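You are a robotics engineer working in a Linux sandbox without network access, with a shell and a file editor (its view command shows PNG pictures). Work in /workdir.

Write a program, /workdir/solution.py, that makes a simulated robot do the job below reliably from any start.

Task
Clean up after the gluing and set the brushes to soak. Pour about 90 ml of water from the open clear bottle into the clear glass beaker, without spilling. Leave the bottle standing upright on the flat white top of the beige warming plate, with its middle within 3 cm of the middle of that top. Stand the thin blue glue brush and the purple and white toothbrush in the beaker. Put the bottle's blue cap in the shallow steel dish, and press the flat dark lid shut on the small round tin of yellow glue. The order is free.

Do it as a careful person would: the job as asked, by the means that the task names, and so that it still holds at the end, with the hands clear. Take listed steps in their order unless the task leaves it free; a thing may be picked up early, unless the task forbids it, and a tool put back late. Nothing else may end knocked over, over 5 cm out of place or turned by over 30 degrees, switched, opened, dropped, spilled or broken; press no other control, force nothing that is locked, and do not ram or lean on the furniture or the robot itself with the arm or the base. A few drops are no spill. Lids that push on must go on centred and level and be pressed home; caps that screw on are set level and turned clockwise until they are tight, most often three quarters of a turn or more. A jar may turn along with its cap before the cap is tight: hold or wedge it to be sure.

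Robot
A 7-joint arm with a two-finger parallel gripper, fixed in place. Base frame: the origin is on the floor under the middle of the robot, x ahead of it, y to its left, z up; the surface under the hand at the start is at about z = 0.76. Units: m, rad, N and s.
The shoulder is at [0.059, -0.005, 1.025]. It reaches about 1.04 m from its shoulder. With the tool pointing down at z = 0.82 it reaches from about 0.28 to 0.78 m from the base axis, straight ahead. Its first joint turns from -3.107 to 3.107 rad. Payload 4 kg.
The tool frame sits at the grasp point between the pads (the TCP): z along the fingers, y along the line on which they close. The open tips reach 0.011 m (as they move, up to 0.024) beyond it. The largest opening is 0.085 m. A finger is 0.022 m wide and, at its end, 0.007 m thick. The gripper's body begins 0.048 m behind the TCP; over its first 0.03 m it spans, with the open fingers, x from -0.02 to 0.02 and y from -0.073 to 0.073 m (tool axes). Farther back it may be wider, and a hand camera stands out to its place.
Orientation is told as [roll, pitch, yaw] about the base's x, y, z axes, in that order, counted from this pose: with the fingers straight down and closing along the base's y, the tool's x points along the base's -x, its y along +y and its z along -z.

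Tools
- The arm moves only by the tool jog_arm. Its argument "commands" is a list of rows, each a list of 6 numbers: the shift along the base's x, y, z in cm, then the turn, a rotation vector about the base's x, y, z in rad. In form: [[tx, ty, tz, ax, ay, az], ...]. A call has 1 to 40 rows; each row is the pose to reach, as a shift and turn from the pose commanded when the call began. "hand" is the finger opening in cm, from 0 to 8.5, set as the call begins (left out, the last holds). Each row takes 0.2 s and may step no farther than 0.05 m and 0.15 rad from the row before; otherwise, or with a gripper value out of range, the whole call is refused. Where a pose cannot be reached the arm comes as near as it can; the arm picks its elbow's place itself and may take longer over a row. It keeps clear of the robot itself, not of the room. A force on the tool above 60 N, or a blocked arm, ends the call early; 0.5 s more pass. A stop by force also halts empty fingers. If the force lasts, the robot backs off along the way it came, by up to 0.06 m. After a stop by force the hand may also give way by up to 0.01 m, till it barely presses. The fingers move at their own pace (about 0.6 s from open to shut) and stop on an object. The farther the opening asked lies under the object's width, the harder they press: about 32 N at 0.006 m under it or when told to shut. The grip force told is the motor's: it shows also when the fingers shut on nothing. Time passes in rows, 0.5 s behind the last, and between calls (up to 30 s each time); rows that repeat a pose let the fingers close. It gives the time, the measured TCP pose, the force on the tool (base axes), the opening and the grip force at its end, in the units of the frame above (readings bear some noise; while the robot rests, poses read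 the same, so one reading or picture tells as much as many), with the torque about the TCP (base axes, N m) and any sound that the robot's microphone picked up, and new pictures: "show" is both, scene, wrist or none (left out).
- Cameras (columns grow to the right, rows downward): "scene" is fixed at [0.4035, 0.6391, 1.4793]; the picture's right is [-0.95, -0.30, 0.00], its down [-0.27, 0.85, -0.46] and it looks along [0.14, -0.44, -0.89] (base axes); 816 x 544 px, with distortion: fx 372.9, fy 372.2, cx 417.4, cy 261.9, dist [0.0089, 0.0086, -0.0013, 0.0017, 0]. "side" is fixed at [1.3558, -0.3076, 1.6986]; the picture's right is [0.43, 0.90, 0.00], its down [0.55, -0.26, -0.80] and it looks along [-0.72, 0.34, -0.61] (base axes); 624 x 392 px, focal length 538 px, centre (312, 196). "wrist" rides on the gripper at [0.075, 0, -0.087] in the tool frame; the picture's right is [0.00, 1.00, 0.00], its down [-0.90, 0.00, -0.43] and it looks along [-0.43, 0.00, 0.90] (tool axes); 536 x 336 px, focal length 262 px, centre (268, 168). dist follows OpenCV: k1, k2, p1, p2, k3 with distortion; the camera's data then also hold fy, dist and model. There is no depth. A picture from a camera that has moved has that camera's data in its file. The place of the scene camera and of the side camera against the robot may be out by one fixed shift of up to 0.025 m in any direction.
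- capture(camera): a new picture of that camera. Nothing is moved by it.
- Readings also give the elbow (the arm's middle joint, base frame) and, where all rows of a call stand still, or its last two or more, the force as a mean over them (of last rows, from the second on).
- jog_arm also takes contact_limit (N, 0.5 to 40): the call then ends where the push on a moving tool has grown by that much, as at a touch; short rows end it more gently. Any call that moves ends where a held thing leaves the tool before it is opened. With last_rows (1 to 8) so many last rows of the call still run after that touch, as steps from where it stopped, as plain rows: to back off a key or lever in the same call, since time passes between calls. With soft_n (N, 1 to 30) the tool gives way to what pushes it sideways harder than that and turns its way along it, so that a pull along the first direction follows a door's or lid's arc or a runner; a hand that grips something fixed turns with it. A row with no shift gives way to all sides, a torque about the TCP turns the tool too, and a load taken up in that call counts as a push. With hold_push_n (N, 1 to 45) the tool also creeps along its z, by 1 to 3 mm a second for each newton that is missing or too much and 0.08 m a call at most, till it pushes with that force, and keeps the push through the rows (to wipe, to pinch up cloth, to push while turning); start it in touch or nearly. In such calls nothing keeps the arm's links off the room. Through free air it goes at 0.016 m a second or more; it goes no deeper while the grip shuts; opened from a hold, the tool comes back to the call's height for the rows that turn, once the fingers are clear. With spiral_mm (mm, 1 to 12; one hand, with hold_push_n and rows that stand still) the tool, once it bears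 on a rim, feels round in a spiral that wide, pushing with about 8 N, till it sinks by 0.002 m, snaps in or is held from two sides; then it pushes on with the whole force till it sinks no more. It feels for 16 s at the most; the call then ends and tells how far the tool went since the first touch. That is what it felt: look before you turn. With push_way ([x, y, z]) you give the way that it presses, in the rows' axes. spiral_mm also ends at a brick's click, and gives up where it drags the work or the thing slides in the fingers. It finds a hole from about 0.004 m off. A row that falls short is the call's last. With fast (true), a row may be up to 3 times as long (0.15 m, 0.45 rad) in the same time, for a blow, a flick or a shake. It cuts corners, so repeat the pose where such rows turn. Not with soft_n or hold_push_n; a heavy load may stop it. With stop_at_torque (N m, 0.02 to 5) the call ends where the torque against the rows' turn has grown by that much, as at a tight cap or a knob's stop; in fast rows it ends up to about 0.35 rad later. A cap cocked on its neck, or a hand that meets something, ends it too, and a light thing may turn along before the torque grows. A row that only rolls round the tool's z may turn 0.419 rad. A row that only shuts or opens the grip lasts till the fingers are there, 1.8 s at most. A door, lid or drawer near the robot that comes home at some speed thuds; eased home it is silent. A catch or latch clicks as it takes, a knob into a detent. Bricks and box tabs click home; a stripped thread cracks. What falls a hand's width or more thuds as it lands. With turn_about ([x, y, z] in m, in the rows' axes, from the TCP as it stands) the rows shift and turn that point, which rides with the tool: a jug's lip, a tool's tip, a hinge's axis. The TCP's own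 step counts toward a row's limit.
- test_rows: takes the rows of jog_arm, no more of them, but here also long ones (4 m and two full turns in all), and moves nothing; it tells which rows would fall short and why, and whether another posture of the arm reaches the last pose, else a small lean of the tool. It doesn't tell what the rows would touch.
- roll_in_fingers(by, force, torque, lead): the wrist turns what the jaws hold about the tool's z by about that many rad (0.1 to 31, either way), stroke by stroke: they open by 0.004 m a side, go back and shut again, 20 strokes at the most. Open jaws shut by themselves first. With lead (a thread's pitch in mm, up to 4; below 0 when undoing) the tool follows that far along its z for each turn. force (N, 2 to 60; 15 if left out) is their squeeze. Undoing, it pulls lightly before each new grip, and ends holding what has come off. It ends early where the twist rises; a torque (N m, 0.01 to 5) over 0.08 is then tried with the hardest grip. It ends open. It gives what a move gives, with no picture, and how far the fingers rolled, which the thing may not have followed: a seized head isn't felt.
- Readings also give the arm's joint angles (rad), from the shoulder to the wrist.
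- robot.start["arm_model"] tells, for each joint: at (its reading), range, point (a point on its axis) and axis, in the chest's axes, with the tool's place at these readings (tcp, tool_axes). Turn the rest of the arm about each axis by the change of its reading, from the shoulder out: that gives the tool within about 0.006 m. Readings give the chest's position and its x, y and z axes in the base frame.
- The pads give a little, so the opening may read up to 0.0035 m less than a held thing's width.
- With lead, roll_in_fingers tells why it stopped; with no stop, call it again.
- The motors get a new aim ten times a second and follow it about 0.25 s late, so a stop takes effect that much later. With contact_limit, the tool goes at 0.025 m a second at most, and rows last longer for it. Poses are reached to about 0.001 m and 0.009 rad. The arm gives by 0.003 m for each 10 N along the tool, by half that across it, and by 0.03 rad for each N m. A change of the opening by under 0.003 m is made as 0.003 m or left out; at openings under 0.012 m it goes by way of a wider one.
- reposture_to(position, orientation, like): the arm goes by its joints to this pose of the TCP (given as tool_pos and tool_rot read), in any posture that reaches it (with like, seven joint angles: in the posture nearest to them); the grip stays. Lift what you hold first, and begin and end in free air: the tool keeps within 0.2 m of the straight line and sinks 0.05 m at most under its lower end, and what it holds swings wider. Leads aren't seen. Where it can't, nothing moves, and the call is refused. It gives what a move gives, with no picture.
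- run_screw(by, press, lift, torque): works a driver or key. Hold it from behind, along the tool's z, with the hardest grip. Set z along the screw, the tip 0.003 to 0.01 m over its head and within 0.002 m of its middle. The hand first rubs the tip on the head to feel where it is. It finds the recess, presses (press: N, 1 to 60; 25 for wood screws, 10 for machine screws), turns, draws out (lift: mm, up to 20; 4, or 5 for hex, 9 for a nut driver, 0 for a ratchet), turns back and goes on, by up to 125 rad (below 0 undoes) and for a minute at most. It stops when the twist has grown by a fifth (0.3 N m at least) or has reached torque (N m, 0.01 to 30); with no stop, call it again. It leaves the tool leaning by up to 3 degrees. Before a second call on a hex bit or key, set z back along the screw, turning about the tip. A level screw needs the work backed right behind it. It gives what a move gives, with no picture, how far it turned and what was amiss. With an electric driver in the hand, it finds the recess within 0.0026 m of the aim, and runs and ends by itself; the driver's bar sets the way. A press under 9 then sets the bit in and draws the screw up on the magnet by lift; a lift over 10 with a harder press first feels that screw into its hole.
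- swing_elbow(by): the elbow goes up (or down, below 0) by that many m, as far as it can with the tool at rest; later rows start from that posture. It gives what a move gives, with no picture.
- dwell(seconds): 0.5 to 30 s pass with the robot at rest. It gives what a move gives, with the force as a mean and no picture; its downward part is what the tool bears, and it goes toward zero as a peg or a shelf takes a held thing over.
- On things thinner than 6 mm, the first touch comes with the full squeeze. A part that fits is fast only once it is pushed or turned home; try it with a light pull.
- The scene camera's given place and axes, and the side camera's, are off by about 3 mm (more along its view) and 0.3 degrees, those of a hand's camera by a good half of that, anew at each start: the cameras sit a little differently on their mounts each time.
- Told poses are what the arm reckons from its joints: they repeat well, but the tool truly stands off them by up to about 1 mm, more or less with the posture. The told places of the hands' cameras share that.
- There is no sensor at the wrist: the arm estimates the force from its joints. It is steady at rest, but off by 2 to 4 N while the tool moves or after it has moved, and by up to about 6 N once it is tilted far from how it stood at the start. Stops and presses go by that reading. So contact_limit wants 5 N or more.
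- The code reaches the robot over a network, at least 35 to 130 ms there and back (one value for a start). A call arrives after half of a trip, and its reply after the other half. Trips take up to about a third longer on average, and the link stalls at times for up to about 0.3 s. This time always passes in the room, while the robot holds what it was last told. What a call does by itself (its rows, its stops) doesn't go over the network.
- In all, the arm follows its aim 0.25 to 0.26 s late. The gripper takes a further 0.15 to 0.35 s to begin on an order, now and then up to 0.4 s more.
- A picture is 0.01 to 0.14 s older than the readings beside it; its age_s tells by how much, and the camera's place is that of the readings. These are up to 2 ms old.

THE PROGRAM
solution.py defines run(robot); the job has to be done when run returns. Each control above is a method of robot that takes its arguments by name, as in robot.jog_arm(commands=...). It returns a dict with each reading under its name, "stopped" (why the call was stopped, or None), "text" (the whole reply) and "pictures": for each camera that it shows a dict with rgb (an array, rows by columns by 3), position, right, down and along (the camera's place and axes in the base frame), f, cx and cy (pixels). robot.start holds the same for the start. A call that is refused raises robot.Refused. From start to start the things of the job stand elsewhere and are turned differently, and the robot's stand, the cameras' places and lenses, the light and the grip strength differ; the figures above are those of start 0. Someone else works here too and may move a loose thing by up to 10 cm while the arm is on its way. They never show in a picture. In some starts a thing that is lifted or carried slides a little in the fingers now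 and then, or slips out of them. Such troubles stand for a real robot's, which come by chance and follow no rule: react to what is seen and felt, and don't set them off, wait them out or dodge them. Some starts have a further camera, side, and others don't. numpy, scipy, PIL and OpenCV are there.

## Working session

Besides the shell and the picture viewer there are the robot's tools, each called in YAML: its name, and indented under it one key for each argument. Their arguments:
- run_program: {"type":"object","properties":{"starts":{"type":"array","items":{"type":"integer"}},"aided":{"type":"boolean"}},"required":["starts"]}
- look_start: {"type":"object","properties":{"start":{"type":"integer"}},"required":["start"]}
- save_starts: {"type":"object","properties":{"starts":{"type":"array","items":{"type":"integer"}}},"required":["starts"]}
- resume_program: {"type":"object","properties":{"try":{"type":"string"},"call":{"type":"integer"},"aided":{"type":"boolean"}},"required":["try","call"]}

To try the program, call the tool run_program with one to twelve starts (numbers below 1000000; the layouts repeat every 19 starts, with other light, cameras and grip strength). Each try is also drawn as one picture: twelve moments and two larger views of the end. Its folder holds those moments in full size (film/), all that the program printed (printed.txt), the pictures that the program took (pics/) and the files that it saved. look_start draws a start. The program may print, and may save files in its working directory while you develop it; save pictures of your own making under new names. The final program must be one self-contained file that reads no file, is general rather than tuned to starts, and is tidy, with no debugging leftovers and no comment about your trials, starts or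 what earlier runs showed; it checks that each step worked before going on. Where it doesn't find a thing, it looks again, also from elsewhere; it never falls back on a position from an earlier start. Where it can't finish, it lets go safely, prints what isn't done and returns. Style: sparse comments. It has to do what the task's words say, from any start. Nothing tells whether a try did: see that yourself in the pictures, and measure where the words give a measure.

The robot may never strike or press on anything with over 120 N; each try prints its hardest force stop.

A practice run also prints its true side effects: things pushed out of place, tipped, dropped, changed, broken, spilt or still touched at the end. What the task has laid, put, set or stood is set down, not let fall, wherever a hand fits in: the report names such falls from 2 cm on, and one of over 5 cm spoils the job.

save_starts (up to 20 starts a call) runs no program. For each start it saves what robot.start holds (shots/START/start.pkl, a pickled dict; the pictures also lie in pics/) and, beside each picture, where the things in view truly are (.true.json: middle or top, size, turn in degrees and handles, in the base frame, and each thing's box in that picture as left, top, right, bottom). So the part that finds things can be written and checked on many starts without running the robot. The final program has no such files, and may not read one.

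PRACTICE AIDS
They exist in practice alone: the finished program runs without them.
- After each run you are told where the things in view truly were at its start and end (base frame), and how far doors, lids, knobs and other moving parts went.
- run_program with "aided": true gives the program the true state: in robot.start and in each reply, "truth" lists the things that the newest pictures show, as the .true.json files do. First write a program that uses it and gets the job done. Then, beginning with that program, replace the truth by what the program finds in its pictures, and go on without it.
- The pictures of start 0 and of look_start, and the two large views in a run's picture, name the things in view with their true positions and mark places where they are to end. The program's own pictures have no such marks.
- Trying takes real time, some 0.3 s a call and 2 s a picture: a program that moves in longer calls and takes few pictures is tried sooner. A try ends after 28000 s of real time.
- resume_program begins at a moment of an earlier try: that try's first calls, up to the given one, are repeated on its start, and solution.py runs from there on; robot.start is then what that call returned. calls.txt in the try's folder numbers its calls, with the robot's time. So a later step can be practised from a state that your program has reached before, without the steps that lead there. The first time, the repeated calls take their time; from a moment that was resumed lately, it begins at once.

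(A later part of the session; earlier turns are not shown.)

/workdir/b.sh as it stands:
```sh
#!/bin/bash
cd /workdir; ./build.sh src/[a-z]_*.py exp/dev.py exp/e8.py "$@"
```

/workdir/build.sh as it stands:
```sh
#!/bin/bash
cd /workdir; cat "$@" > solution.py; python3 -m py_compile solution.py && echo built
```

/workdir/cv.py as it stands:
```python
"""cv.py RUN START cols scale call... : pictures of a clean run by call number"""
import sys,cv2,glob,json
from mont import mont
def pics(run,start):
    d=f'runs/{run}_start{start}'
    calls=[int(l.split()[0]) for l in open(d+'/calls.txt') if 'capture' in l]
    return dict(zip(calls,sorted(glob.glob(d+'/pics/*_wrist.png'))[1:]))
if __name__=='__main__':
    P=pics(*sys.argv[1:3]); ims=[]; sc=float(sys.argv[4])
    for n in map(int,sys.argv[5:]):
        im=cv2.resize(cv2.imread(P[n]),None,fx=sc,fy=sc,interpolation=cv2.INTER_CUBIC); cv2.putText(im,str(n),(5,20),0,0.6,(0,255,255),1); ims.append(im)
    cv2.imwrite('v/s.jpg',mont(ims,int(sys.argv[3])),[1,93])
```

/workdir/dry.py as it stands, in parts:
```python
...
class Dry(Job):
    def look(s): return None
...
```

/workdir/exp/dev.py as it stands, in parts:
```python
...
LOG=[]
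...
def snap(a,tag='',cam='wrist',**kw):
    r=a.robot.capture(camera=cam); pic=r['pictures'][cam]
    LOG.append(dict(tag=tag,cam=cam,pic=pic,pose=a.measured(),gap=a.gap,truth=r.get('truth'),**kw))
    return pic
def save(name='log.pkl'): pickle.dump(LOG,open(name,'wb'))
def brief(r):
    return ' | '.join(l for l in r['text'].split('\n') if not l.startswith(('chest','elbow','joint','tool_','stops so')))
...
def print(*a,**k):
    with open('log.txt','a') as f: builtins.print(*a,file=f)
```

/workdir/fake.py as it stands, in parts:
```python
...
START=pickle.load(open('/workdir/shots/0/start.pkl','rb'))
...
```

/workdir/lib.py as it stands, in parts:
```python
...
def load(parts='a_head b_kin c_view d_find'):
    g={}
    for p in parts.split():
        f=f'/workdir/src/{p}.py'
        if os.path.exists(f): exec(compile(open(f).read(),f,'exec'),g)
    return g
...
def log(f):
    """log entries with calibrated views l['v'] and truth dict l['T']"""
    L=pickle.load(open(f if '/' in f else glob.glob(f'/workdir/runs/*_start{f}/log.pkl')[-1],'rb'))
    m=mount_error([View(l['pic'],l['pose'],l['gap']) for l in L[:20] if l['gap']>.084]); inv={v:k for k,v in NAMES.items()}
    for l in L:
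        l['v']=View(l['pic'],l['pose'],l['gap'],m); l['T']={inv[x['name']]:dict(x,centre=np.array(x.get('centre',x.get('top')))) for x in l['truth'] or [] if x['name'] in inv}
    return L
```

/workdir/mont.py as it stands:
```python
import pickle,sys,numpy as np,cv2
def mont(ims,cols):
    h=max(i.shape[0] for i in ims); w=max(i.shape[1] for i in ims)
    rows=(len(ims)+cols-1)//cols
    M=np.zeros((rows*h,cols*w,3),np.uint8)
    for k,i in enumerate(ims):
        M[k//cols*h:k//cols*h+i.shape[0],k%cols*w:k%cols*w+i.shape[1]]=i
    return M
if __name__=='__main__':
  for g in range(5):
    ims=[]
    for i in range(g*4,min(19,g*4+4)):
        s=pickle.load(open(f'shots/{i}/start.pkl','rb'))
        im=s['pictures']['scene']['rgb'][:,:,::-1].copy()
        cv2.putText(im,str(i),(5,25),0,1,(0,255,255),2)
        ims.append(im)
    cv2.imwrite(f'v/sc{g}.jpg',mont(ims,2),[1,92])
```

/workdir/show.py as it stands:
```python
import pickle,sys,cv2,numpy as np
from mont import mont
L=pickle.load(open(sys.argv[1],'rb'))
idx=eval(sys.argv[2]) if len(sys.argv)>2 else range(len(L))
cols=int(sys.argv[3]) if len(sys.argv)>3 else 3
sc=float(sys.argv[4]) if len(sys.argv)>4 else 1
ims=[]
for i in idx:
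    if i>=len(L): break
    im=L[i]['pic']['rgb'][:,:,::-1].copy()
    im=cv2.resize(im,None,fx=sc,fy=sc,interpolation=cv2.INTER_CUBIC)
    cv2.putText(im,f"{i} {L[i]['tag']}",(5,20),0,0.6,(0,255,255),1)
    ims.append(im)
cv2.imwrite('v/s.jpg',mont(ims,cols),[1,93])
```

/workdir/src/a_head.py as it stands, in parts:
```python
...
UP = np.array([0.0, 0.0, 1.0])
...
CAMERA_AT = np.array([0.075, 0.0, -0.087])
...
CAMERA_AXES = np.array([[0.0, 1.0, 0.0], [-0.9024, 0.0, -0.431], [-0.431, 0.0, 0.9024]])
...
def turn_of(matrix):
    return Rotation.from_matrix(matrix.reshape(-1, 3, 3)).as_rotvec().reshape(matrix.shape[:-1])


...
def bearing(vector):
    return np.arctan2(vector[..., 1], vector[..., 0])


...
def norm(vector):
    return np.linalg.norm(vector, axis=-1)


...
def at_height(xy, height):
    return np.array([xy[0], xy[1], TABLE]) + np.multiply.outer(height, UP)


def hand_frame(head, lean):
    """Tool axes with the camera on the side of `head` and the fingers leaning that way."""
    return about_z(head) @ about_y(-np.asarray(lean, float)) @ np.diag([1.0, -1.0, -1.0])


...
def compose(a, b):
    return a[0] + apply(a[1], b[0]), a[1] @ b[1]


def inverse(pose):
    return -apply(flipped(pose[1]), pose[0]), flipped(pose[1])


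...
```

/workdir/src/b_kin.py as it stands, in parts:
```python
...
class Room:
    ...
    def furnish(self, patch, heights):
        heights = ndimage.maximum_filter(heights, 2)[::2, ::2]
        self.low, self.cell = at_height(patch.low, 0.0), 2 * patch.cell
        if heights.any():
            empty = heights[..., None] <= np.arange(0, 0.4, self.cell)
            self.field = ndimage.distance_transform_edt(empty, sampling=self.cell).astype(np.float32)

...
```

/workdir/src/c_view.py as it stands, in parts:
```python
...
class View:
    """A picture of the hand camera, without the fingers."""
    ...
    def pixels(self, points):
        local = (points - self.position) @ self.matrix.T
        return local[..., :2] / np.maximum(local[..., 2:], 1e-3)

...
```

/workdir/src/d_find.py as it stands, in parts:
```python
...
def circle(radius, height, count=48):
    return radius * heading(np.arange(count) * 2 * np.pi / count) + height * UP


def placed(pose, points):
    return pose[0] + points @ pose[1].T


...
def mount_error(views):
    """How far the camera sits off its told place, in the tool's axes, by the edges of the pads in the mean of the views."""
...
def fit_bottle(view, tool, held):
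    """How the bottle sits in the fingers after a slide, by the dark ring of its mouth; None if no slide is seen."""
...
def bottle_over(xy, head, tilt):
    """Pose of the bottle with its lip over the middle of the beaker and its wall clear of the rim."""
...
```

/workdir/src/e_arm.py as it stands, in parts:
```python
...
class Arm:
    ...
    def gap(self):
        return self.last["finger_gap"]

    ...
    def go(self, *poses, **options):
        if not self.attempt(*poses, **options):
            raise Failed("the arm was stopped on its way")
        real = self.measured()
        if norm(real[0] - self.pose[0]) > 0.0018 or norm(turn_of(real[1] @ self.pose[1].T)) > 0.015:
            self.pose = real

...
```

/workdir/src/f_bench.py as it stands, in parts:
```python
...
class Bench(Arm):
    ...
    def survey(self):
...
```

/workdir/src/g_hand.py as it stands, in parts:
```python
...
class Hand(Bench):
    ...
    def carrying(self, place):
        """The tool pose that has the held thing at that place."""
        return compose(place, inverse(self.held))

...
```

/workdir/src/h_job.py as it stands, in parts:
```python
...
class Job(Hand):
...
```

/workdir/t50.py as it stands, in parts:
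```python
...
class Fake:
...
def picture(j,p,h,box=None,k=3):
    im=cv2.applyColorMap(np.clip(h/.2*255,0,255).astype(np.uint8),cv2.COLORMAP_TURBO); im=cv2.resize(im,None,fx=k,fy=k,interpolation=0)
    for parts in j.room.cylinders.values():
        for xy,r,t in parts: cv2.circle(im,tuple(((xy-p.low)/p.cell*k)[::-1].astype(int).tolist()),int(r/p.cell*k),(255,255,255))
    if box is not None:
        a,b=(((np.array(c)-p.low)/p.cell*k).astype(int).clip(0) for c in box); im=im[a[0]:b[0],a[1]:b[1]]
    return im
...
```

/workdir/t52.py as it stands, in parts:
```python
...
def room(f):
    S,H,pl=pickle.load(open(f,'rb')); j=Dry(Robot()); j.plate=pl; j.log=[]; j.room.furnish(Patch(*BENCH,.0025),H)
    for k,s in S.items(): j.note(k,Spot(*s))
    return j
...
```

View /workdir/v/s.jpg

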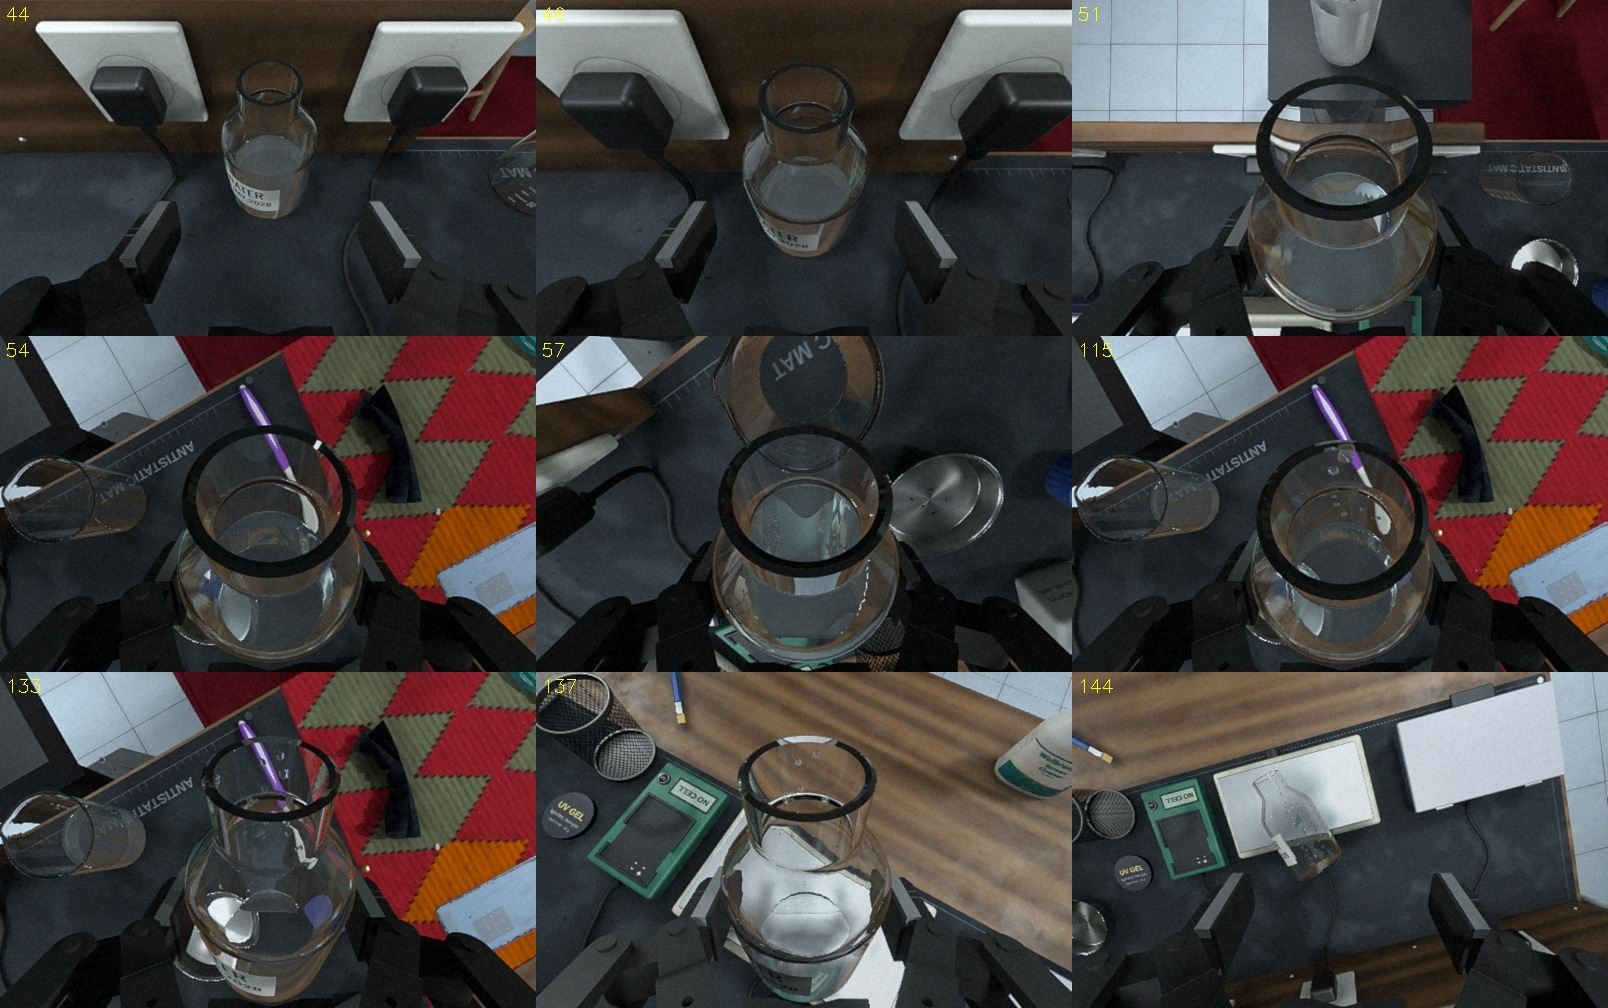

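```bash
cd /workdir && cat > cl.py <<'E'
"""views of a clean run, with the tool pose rebuilt from the camera's data"""
from lib import *
import json
from cv import pics
def clean(run,start,gap=lambda n:0.068):
    out={}
    for n,f in pics(run,start).items():
        j=json.load(open(f[:-3]+'json')); j['rgb']=cv2.imread(f)[:,:,::-1].copy()
        A=np.array([j['right'],j['down'],j['along']]); u,_,vt=np.linalg.svd(A.T@CAMERA_AXES); R=u@vt
        out[n]=(j,(np.array(j['position'])-R@CAMERA_AT,R))
    first=[n for n in out][:20]
    m=mount_error([View(*out[n],.085) for n in first])
    return {n:View(*out[n],.085 if n in first else gap(n),m) for n in out}
E
cat > t54.py <<'E'
from cl import *
from mont import mont
V=clean('018','60001')
held=compose(inverse((0.068*UP,hand_frame(0.0,0.96))),(np.zeros(3),np.eye(3)))
ims=[]
for n in [n for n in V if 50<n<140]:
    v=V[n]; tool=v.shot[1]; f=fit_bottle(v,tool,held)
    if f: print(n,(1000*(placed(f,.068*UP)-placed(held,.068*UP))).round(1),turn_of(f[1]@held[1].T).round(3)); held=f
    if n in (109,115,118,124,127,133,137):
        im=np.uint8(v.rgb[:,:,::-1]).copy()
        for r,h in (.0184,.136),(.035,.088),(.035,0):
            cv2.polylines(im,[np.int32(v.pixels(placed(compose(tool,held),circle(r,h))))],True,(0,255,0),1)
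        cv2.putText(im,f'{n} tilt {np.degrees(np.arccos(compose(tool,held)[1][2,2])):.0f}',(5,20),0,.6,(0,255,255),1); ims.append(im)
cv2.imwrite('v/s.jpg',mont(ims,3),[1,93])
E
python3 t54.py
```

```text
54 [-1.5 -0.5  1.8] [0.    0.036 0.   ]
115 [-1.6  0.3  1.8] [0.    0.057 0.   ]
118 [0.5 0.1 1.9] [0.    0.058 0.   ]
124 [-0.9  0.   2.1] [0.    0.048 0.   ]
137 [33.8 -0.3 14. ] [0.    0.614 0.   ]
```

View /workdir/v/s.jpg

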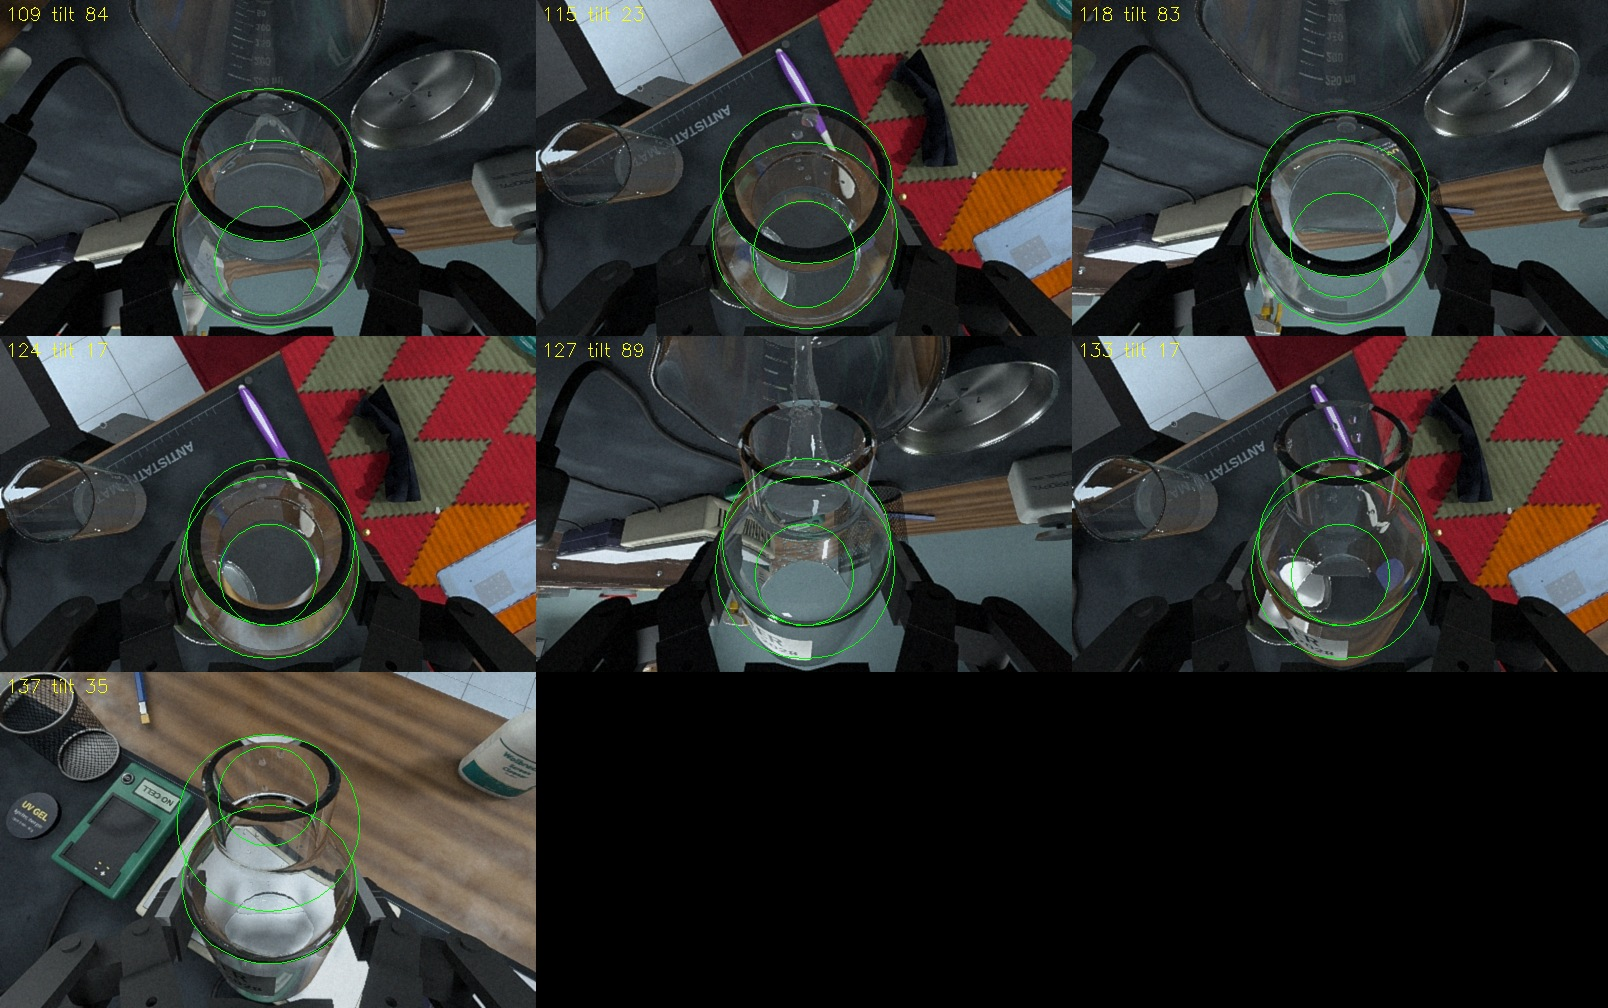

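```bash
cd /workdir && cat >> t54.py <<'E'
held=compose(inverse((0.068*UP,hand_frame(0.0,0.96))),(np.zeros(3),np.eye(3)))
for n in [n for n in V if 50<n<125]: held=fit_bottle(V[n],V[n].shot[1],held) or held
tool=V[127].shot[1]; b=compose(tool,held); head=bearing(b[1][:,2]); tilt=np.arccos(b[1][2,2]); xy=np.array([.291,.249])
print('head',head,'tilt',tilt,'hand head',bearing(V[124].shot[1][1][:,0]))
h=compose(inverse(tool),bottle_over(xy,head,tilt)); print(h[0],held[0])
open('exp/r_swing.py','w').write(f'''
def run(robot):
    j=Job(robot); print(brief(robot.start)); j.load='bottle'; j.held=(np.array({h[0].tolist()}),np.array({h[1].tolist()}))
    def shot():
        j.look(); snap(j,'scene','scene'); print(len(LOG),j.last['t'],j.last['force'],j.last['wrist_torque'],j.gap,j.last['finger_force'],j.last['stopped'])
    shot()
    for t in np.linspace(.5,{tilt},9)[1:]:
        j.go(j.carrying(bottle_over(np.array([.291,.249]),{head},t)),angle=.07); shot()
    save()
''')
E
python3 t54.py | tail -2; ./b.sh exp/r_swing.py
```

```text
head 2.619734367913712 tilt 1.551191191257505 hand head 2.6140739271600713
[-0.05400226 -0.00200956  0.055202  ] [-5.05237964e-02 -5.94676906e-05  5.69008622e-02]
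built
```

resume_program:
  try: "018_start60001"
  call: 125
  aided: true

```text
start 60001: the program ran to its end; ended at 215 s after 26 calls; force stops 0; side effects: rinse bottle tipped; rinse bottle is still touched; picture: runs/019_start60001/film.png
truly, at the start (base frame, m): rinse bottle middle [0.295, -0.006, 0.828], turned 54.0 degrees; lab beaker middle [0.291, 0.249, 0.807], turned 52.0 degrees; warming plate top [0.547, -0.13, 0.834], turned -90.0 degrees; glue brush middle [0.735, 0.204, 0.766], turned -135.0 degrees; toothbrush middle [0.34, 0.44, 0.765], turned 0.0 degrees; cap middle [0.48, 0.42, 0.773], turned -90.0 degrees; screw dish middle [0.435, 0.3, 0.774], turned -90.0 degrees; tin of ultraviolet glue middle [0.699, 0.434, 0.77], turned -140.0 degrees; tool pot middle [0.605, 0.188, 0.809], turned -90.0 degrees; cell charger key middle [0.598, 0.103, 0.786], slid to -0.0 (shut 0.0, open 0.002); cell charger middle [0.547, 0.07, 0.774], turned 90.0 degrees; glue tin lid middle [0.5, 0.19, 0.764], turned -90.0 degrees; cell charger plug middle [0.268, 0.1, 0.865], turned 90.0 degrees; alcohol dish middle [0.61, 0.38, 0.844], slid to -0.0 (shut 0.0, open 0.007); cell charger cord middle [0.353, 0.082, 0.775]; warming plate middle [0.547, -0.13, 0.797], turned 90.0 degrees
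truly, at the end (base frame, m): rinse bottle middle [0.351, 0.217, 0.892], turned 54.0 degrees; lab beaker middle [0.291, 0.252, 0.807], turned 48.0 degrees; warming plate top [0.547, -0.13, 0.834], turned -90.0 degrees; glue brush middle [0.735, 0.204, 0.766], turned -135.0 degrees; toothbrush middle [0.34, 0.44, 0.765], turned 0.0 degrees; cap middle [0.48, 0.42, 0.773], turned -90.0 degrees; screw dish middle [0.435, 0.3, 0.774], turned -90.0 degrees; tin of ultraviolet glue middle [0.699, 0.434, 0.77], turned -140.0 degrees; cell charger plug middle [0.268, 0.1, 0.865], turned 90.0 degrees; cell charger cord middle [0.353, 0.082, 0.775]; glue tin lid middle [0.5, 0.19, 0.764], turned -90.0 degrees; tool pot middle [0.605, 0.188, 0.809], turned -90.0 degrees; cell charger middle [0.547, 0.07, 0.774], turned 90.0 degrees; alcohol dish middle [0.61, 0.38, 0.844], slid to -0.0 (shut 0.0, open 0.007); alcohol dispenser middle [0.61, 0.38, 0.797], turned -90.0 degrees; warming plate plug middle [0.268, -0.1, 0.865], turned 90.0 degrees
truly, parts that move: cell charger key slides from 0 (shut) to 2 (open) mm: -0 at the start, -0 to -0 on the way, -0 at the end; alcohol dish slides from 0 (shut) to 7 (open) mm: -0 at the start, -0 to -0 on the way, -0 at the end; warming plate dial turns from -90 (shut) to 90 (open) degrees: -90 at the start, -90 to -90 on the way, -90 at the end; ultraviolet box lid turns from 0 (shut) to 100 (open) degrees: -0 at the start, -0 to -0 on the way, -0 at the end; screen cleaner spray trigger turns from 0 (shut) to 20 (open) degrees: -0 at the start, -0 to -0 on the way, -0 at the end
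```

```bash
cd /workdir && cut -c1-330 runs/019_start60001/log.txt; python3 show.py runs/019_start60001/log.pkl "[0,2,4,6,8,10,12,14,16]" 3 1;  python3 - <<'E'
from lib import *
L=pickle.load(open('runs/019_start60001/log.pkl','rb'))
for l in L[::2]:
    T={x['name']:x for x in l['truth']}; print(l['pose'][0].round(3),[(T[n]['centre'],T[n].get('turn')) for n in ('rinse bottle','lab beaker') if n in T])
print(T['rinse bottle'])
E
```

```text
t: 201.9 | force: [-1.1, -2.3, 13.0] | wrist_torque: [0.13, 0.16, -0.08] | finger_gap: 0.0672 | finger_force: 41.0
  held 0 bottle true-exp (tool mm) [3.4 2.4 0.9] 0.0672 41.0
2 201.9 [-1.1, -2.3, 13.0] [0.13, 0.16, -0.08] 0.0672 41.0 None
  held 2 bottle true-exp (tool mm) [6.9 1.8 4.3] 0.0672 40.8
4 204.1 [-0.3, 1.8, -4.0] [-0.09, 0.02, -0.03] 0.0672 40.8 None
  held 4 bottle true-exp (tool mm) [6.3 1.8 4. ] 0.0672 40.4
6 205.6 [-0.5, -0.3, -2.0] [0.09, 0.04, -0.08] 0.0672 40.4 None
  held 6 bottle true-exp (tool mm) [6.5 1.7 4.9] 0.0672 40.6
8 207.1 [-1.0, 0.5, -2.1] [0.05, -0.04, -0.07] 0.0672 40.6 None
  held 8 bottle true-exp (tool mm) [6.7 1.5 4.9] 0.0672 41.1
10 208.6 [-0.8, -1.4, 5.7] [0.06, 0.06, -0.02] 0.0672 41.1 None
  held 10 bottle true-exp (tool mm) [6.2 2.2 5.2] 0.0672 41.3
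12 210.1 [2.3, -3.3, 18.0] [0.07, 0.13, -0.06] 0.0672 41.3 None
  held 12 bottle true-exp (tool mm) [6.7 2.6 5. ] 0.0672 41.3
14 211.7 [5.4, -4.9, 27.8] [-0.1, -0.06, 0.0] 0.0672 41.3 None
  held 14 bottle true-exp (tool mm) [2.4 1.8 2.2] 0.0672 41.1
16 213.2 [1.6, 0.8, -2.9] [-0.17, 0.15, -0.21] 0.0672 41.1 None
  held 16 bottle true-exp (tool mm) [2.5 1.6 2. ] 0.0672 41.5
18 214.9 [0.1, -0.3, -1.0] [0.04, 0.13, -0.03] 0.0672 41.5 None
[0.335 0.226 0.934] [([0.335, 0.226, 0.926], None), ([0.291, 0.248, 0.808], None)]
[0.334 0.227 0.908] [([0.333, 0.227, 0.898], None), ([0.295, 0.249, 0.807], None)]
[0.337 0.225 0.902] [([0.338, 0.224, 0.892], None), ([0.295, 0.249, 0.807], None)]
[0.34  0.223 0.897] [([0.342, 0.222, 0.886], None), ([0.295, 0.249, 0.807], None)]
[0.344 0.222 0.897] [([0.346, 0.22, 0.887], None), ([0.298, 0.248, 0.81], None)]
[0.346 0.219 0.898] [([0.351, 0.217, 0.888], None), ([0.303, 0.245, 0.812], None)]
[0.346 0.22  0.897] [([0.352, 0.217, 0.888], None), ([0.306, 0.243, 0.814], None)]
[0.341 0.222 0.881] [([0.348, 0.217, 0.877], None), ([0.291, 0.252, 0.807], None)]
[0.344 0.222 0.894] [([0.351, 0.217, 0.892], None), ([0.291, 0.252, 0.807], None)]
{'name': 'rinse bottle', 'centre': [0.351, 0.217, 0.892], 'size': [0.07, 0.07, 0.136], 'yaw': 54.0, 'tilt': 84, 'foot_top_z': [0.835, 0.948]}
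```

View /workdir/v/s.jpg

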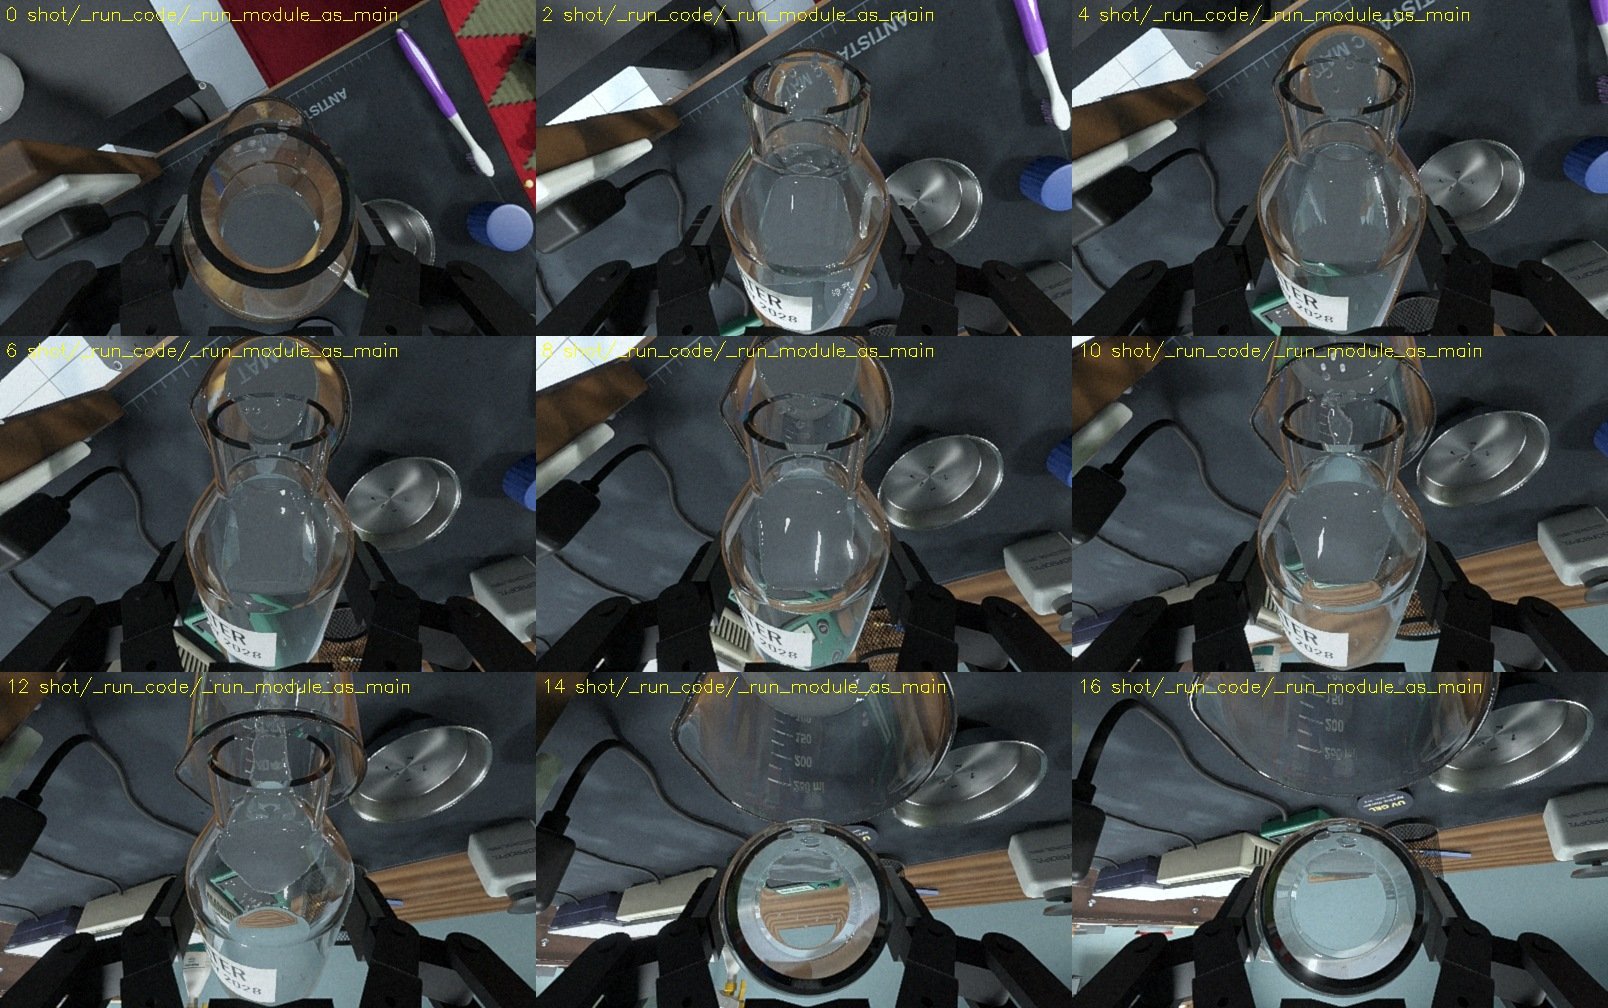

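```bash
cd /workdir; cat mkrooms.py t50.py t52.py fake.py t40.py
```

```text
from t50 import *
os.makedirs('rooms',exist_ok=True)
for f in sorted(glob.glob('runs/01[4-9]_start*/log.pkl')+glob.glob('runs/0[2-9]?_start*/log.pkl'))[int(sys.argv[1])::2]:
    s=f.split('start')[1].split('/')[0]
    if os.path.exists(f'rooms/{s}.pkl'): continue
    try: j,p,h,L=surveyed(f)
    except Exception as e: print(s,e); continue
    pickle.dump(({k:tuple(v) for k,v in j.spots.items()},h,j.plate),open(f'rooms/{s}.pkl','wb'))
from lib import *
G2=load('a_head b_kin c_view d_find e_arm f_bench g_hand h_job'); globals().update({k:v for k,v in G2.items() if not k.startswith('__')})
class Fake:
    class Refused(Exception): pass
def surveyed(s):
    f=s if '/' in s else glob.glob(f'/workdir/runs/*_start{s}/log.pkl')[-1]; n=int(f.split('start')[1].split('/')[0])
    L=[l for l in pickle.load(open(f,'rb')) if l['tag']=='scan/survey']
    r=Fake(); r.start=pickle.load(open(f'shots/{n%19}/start.pkl','rb')); j=Job(r)
    j.scan=lambda poses:[View(l['pic'],l['pose'],l['gap']) for l in L]
    keep={}; furnish=j.room.furnish
    def f2(p,h): keep.update(p=p,h=h); furnish(p,h)
    j.room.furnish=f2; j.survey(); del j.scan, j.room.furnish
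    return j,keep['p'],keep['h'],L
def picture(j,p,h,box=None,k=3):
    im=cv2.applyColorMap(np.clip(h/.2*255,0,255).astype(np.uint8),cv2.COLORMAP_TURBO); im=cv2.resize(im,None,fx=k,fy=k,interpolation=0)
    for parts in j.room.cylinders.values():
        for xy,r,t in parts: cv2.circle(im,tuple(((xy-p.low)/p.cell*k)[::-1].astype(int).tolist()),int(r/p.cell*k),(255,255,255))
    if box is not None:
        a,b=(((np.array(c)-p.low)/p.cell*k).astype(int).clip(0) for c in box); im=im[a[0]:b[0],a[1]:b[1]]
    return im
if __name__=='__main__':
    from mont import mont
    j,p,h,L=surveyed(sys.argv[1]); xy=j.spots['bottle'].xy
    pickle.dump((j.spots,j.room.__dict__,j.ground,j.plate,j.mount),open(f'/tmp/room{sys.argv[1]}.pkl','wb'))
    ims=[picture(j,p,h,(xy-[.2,.3],xy+[.3,.3]))]
    d=[norm(View(l['pic'],l['pose'],l['gap']).pixels(at_height(xy,.05))-[268,150]) for l in L]
    ims+=[L[i]['pic']['rgb'][...,::-1] for i in np.argsort(d)[:3]]
    cv2.imwrite('v/s.jpg',mont(ims,2))
"""t52.py seed count [things]: dry runs on real surveyed rooms with one thing moved"""
exec(open('dry.py').read())
ROOMS=sorted(glob.glob('rooms/*.pkl'))
def room(f):
    S,H,pl=pickle.load(open(f,'rb')); j=Dry(Robot()); j.plate=pl; j.log=[]; j.room.furnish(Patch(*BENCH,.0025),H)
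    for k,s in S.items(): j.note(k,Spot(*s))
    return j
def shove(j,k,rng):
    home=j.spots[k]; ground=list(j.ground)
    for _ in range(60):
        s=Spot(home.xy+rng.uniform(.04,.1)*heading(rng.uniform(0,6.3))[:2],home.angle+(k in STICK)*rng.uniform(-.5,.5)); j.ground=list(ground); j.note(k,s)
        c=np.array([[*xy,TABLE+.008] for xy,r,_ in j.room.cylinders[k]]); r=np.array([r for _,r,_ in j.room.cylinders[k]])
        if min(j.room.clearance(c[i:i+1],r[i],[k]) for i in range(len(c)))>.008 and (c[:,0]-r).min()>j.plate[0]-.315: return
    j.note(k,home)
STEPS={'bottle':'wp','beaker':'wpgt','cap':'c','dish':'c','tin':'l','lid':'l','glue brush':'g','toothbrush':'gt'}
def trial(f,k,seed,which=None):
    j=room(f); rng=np.random.default_rng(seed)
    if k: shove(j,k,rng)
    steps=dict(w=(j.pour,()),p=(j.park_bottle,()),c=(j.stow_cap,()),l=(j.shut_tin,()),g=(j.soak,('glue brush',)),t=(j.soak,('toothbrush',)))
    which=which or STEPS[k]; out=[]; bad=False; where=k and (j.spots[k].xy-j.plate).round(3)
    if 'w' not in which: j.note('bottle',Spot(j.plate,0,.074))
    if 'c' not in which and 'w' not in which: j.note('cap',Spot(j.spots['dish'].xy,0,.008))
    for c in which:
        fn,a=steps[c]
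        for lee in (0,.003,.006):
            j.log=[]; j.room.leeway=lee
            try: fn(*a); out.append(f"{c}{'+'*int(lee/.003)}{min(x[1] for x in j.log)-int(lee*1000)}"); break
            except Failed as e:
                n=len(j.log)
                try: j.recover()
                except Exception as x: out.append(f'RECOVER {x!r}')
                j.stale.clear()
        else: out.append(f'{c} FAIL@{n}'); bad=True
    return f"{f[6:-4]}(L{int(f[6:-4])%19}) {k} {seed} {where} "+' '.join(out)
if __name__=='__main__':
    seed,count=int(sys.argv[1]),int(sys.argv[2]); names=sys.argv[3].split(',') if len(sys.argv)>3 else list(STEPS)
    if names==['none']:
        for f in ROOMS[seed::2]: print(trial(f,None,0,'wpclgt'),flush=True)
    else:
      for n in range(seed,seed+count):
        rng=np.random.default_rng(n); print(trial(ROOMS[rng.integers(len(ROOMS))],names[n%len(names)],n),flush=True)
"""Offline dry run: a kinematic stand-in for the robot; the things are where the scan says."""
import sys,pickle,glob,json,traceback,time,numpy as np
src=''.join(open(f).read() for f in sorted(glob.glob('/workdir/src/[a-z]_*.py')))
exec(compile(src,'all','exec'))
START=pickle.load(open('/workdir/shots/0/start.pkl','rb'))
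class Robot:
    class Refused(Exception): pass
    def __init__(s):
        s.start=START; s.k=Kinematics(START); s.q=np.array(START['joint angles']); s.gap=.085; s.t=0; s.width=0
        p,r,_,_=s.k.forward(s.q[None]); s.pose=(p[0],r[0])
    def reply(s,stopped=None):
        return {'tool_pos':s.pose[0],'tool_rot':Rotation.from_matrix(s.pose[1]@TOOL_DOWN).as_euler('xyz'),'joint angles':s.q,'finger_gap':s.gap,'finger_force':30,'stopped':stopped,'text':'','t':s.t}
    def jog_arm(s,commands,hand=None,**o):
        p0,r0=s.pose
        if hand is not None: s.gap=max(hand/100,s.width)
        for c in commands:
            s.pose=(p0+np.array(c[:3])/100,turn(np.array(c[3:]))@r0); q,e,_=s.k.track(s.q[None],s.pose); s.q=q[0]; s.t+=.2
            if e[0]>.003 or s.k.slack(s.q)<0: print('   SHORT',e,s.q.round(2)); return s.reply('short')
        return s.reply()
    def reposture_to(s,position,orientation,like):
        s.pose=(np.array(position),Rotation.from_euler('xyz',orientation).as_matrix()@TOOL_DOWN); s.q=np.array(like); s.t+=3; return s.reply()
    def dwell(s,seconds): s.t+=seconds; return s.reply()
from lib import *
for s in sys.argv[1:]:
    L=log(s); out=[]
    for i,l in enumerate(L):
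        if l['load']=='bottle' and 'bottle' in l['T']:
            t=l['T']['bottle']
            if not out: print({k:v for k,v in t.items() if k not in('box',)})
            c=(t['centre']-l['pose'][0])@l['pose'][1]*1000
            h=l['held']; mouth=placed(h,.136*UP)*1000; ax=h[1][:,2]
            out.append(f"{i}:c({c[0]:.1f},{c[2]:.1f}) m({mouth[0]:.1f},{mouth[2]:.1f}) a{np.degrees(np.arctan2(ax[0],-ax[2])):.1f}")
    print(s,' | '.join(out[:4]+out[4:][::4]+out[-3:]))
```

```bash
cd /workdir && cat dry.py | head -40; cat > t55.py <<'E'
"""t55.py RUN START: survey of a clean run -> rooms/START.pkl and a picture around a thing"""
from t50 import *
from cl import clean
from mont import mont
def surveyed_clean(run,s):
    V=list(clean(run,s).values())[:20]
    r=Fake(); r.start=pickle.load(open(f'shots/{int(s)%19}/start.pkl','rb')); j=Job(r)
    j.scan=lambda poses:[View(*v.shot) for v in V]
    keep={}; furnish=j.room.furnish
    def f2(p,h): keep.update(p=p,h=h); furnish(p,h)
    j.room.furnish=f2; j.survey(); del j.scan, j.room.furnish
    pickle.dump(({k:tuple(v) for k,v in j.spots.items()},keep['h'],j.plate),open(f'rooms/{s}.pkl','wb'))
    return j,keep['p'],keep['h'],V
if __name__=='__main__':
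    j,p,h,V=surveyed_clean(*sys.argv[1:3]); print({k:(v.xy.round(3),round(v.angle,2)) for k,v in j.spots.items()},j.plate)
    xy=j.spots[sys.argv[3]].xy
    ims=[picture(j,p,h,(xy-[.2,.25],xy+[.25,.25]))]
    d=[norm(v.pixels(at_height(xy,.0))-[268,150]) for v in V]
    ims+=[np.uint8(V[i].rgb[...,::-1]) for i in np.argsort(d)[:3]]
    cv2.imwrite('v/s.jpg',mont(ims,2))
E
python3 t55.py 018 60009 "glue brush"; ls rooms | awk -F. '$1%19==7'
```

```text
exec(open('/workdir/fake.py').read())
import lib,os
if not os.path.exists('fix.pkl'):
    V,T=lib.scan(lib.SCANS[5]); P=Patch(*BENCH,.0025); pl=np.array(T['plate']['centre'][:2])
    mv=[(T[k]['centre'][:2],ROUND[k].radius) for k in ROUND]+[(np.array(T[k]['centre'][:2])+s*heading(np.radians(T[k]['yaw']))[:2],.007) for k in STICK for s in np.linspace(-.5,.5,12)*STICK[k].length]
    H=fixtures(V,P,mv,pl[0]-.15); rel=P.places()-pl
    H[rel[...,0]<-.24]=0; H[(rel[...,0]<-.291)&(rel[...,0]>-.327)&(rel[...,1]<.293)&(rel[...,1]>-.43)]=.176
    for dy in (.23,.03,-.24): H[(rel[...,0]<-.258)&(rel[...,0]>=-.291)&(abs(rel[...,1]-dy)<.024)]=.132
    pickle.dump((H,pl),open('fix.pkl','wb'))
H0,PL0=pickle.load(open('fix.pkl','rb'))
rel=Patch(*BENCH,.0025).places()-PL0-[.063,.51]
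H0[np.abs(rel).max(-1)<.06]=0
def layout(n):
    T={}
    for f in glob.glob(f'shots/{n}/pics/*.true.json'):
        d=json.load(open(f))
        for x in (d if isinstance(d,list) else d.get('things',d)): T[x['name']]=x
    pl=np.array(T['warming plate'].get('centre',T['warming plate'].get('top'))[:2]); S={'pot':Spot(pl+[.058,.318]),'dispenser':Spot(pl+[.063,.51]),'lid':Spot(pl+[-.047,.32])}
    for k,v in lib.NAMES.items():
        if v in T and k!='plate':
            c=np.array(T[v]['centre'][:2]); a=np.radians(T[v]['yaw'])
            S[k]=Spot(c-STICK[k].length/2*heading(a)[:2],a) if k in STICK else Spot(c)
    return pl,S
class Dry(Job):
    def look(s): return None
    def confirm(s,n): return True
    def close_on(s,n,*a):
        s.robot.width=STICK[n].width if n in STICK else 2*ROUND[n].radius; super().close_on(n,*a)
    def release(s,*a): s.robot.width=0; super().release(*a)
    def ways(s,legs,cost,from_here=False):
        for i,p,q,sc in super().ways(legs,cost,from_here):
            ll=([legs[0]._replace(pose=s.pose)] if from_here else [])+[l._replace(pose=take(l.pose,i)) for l in legs]
            c=min(s.room.hand_clearance(x,b.balls,b.skip) for a,b in zip(ll,ll[1:]) for x in line(a.pose,b.pose,.02,.15))
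            s.info=(i,round(float(c)*1000),round(float(s.rehearse(q[None],route([l.pose for l in ll]))[0][0]),2)); yield i,p,q,sc
    def refit(s,v): pass
    def press_lid(s): pass
    def fit(s): pass
    def inspect(s,p): super().inspect(p)
    def set_out(s,*a,**k):
        keep=[]
{'pot': (array([ 0.605, -0.211]), 0.0), 'dispenser': (array([ 0.609, -0.019]), np.float64(1.58)), 'cap': (array([0.479, 0.021]), 0.0), 'tin': (array([0.77 , 0.026]), 0.0), 'lid': (array([ 0.5  , -0.209]), 0.0), 'dish': (array([ 0.435, -0.1  ]), 0.0), 'bottle': (array([ 0.303, -0.397]), 0.0), 'beaker': (array([ 0.271, -0.19 ]), 0.0), 'glue brush': (array([0.645, 0.792]), np.float64(0.0)), 'toothbrush': (array([0.252, 0.042]), np.float64(-0.01))} [ 0.54733007 -0.52738823]
121.pkl
60009.pkl
```

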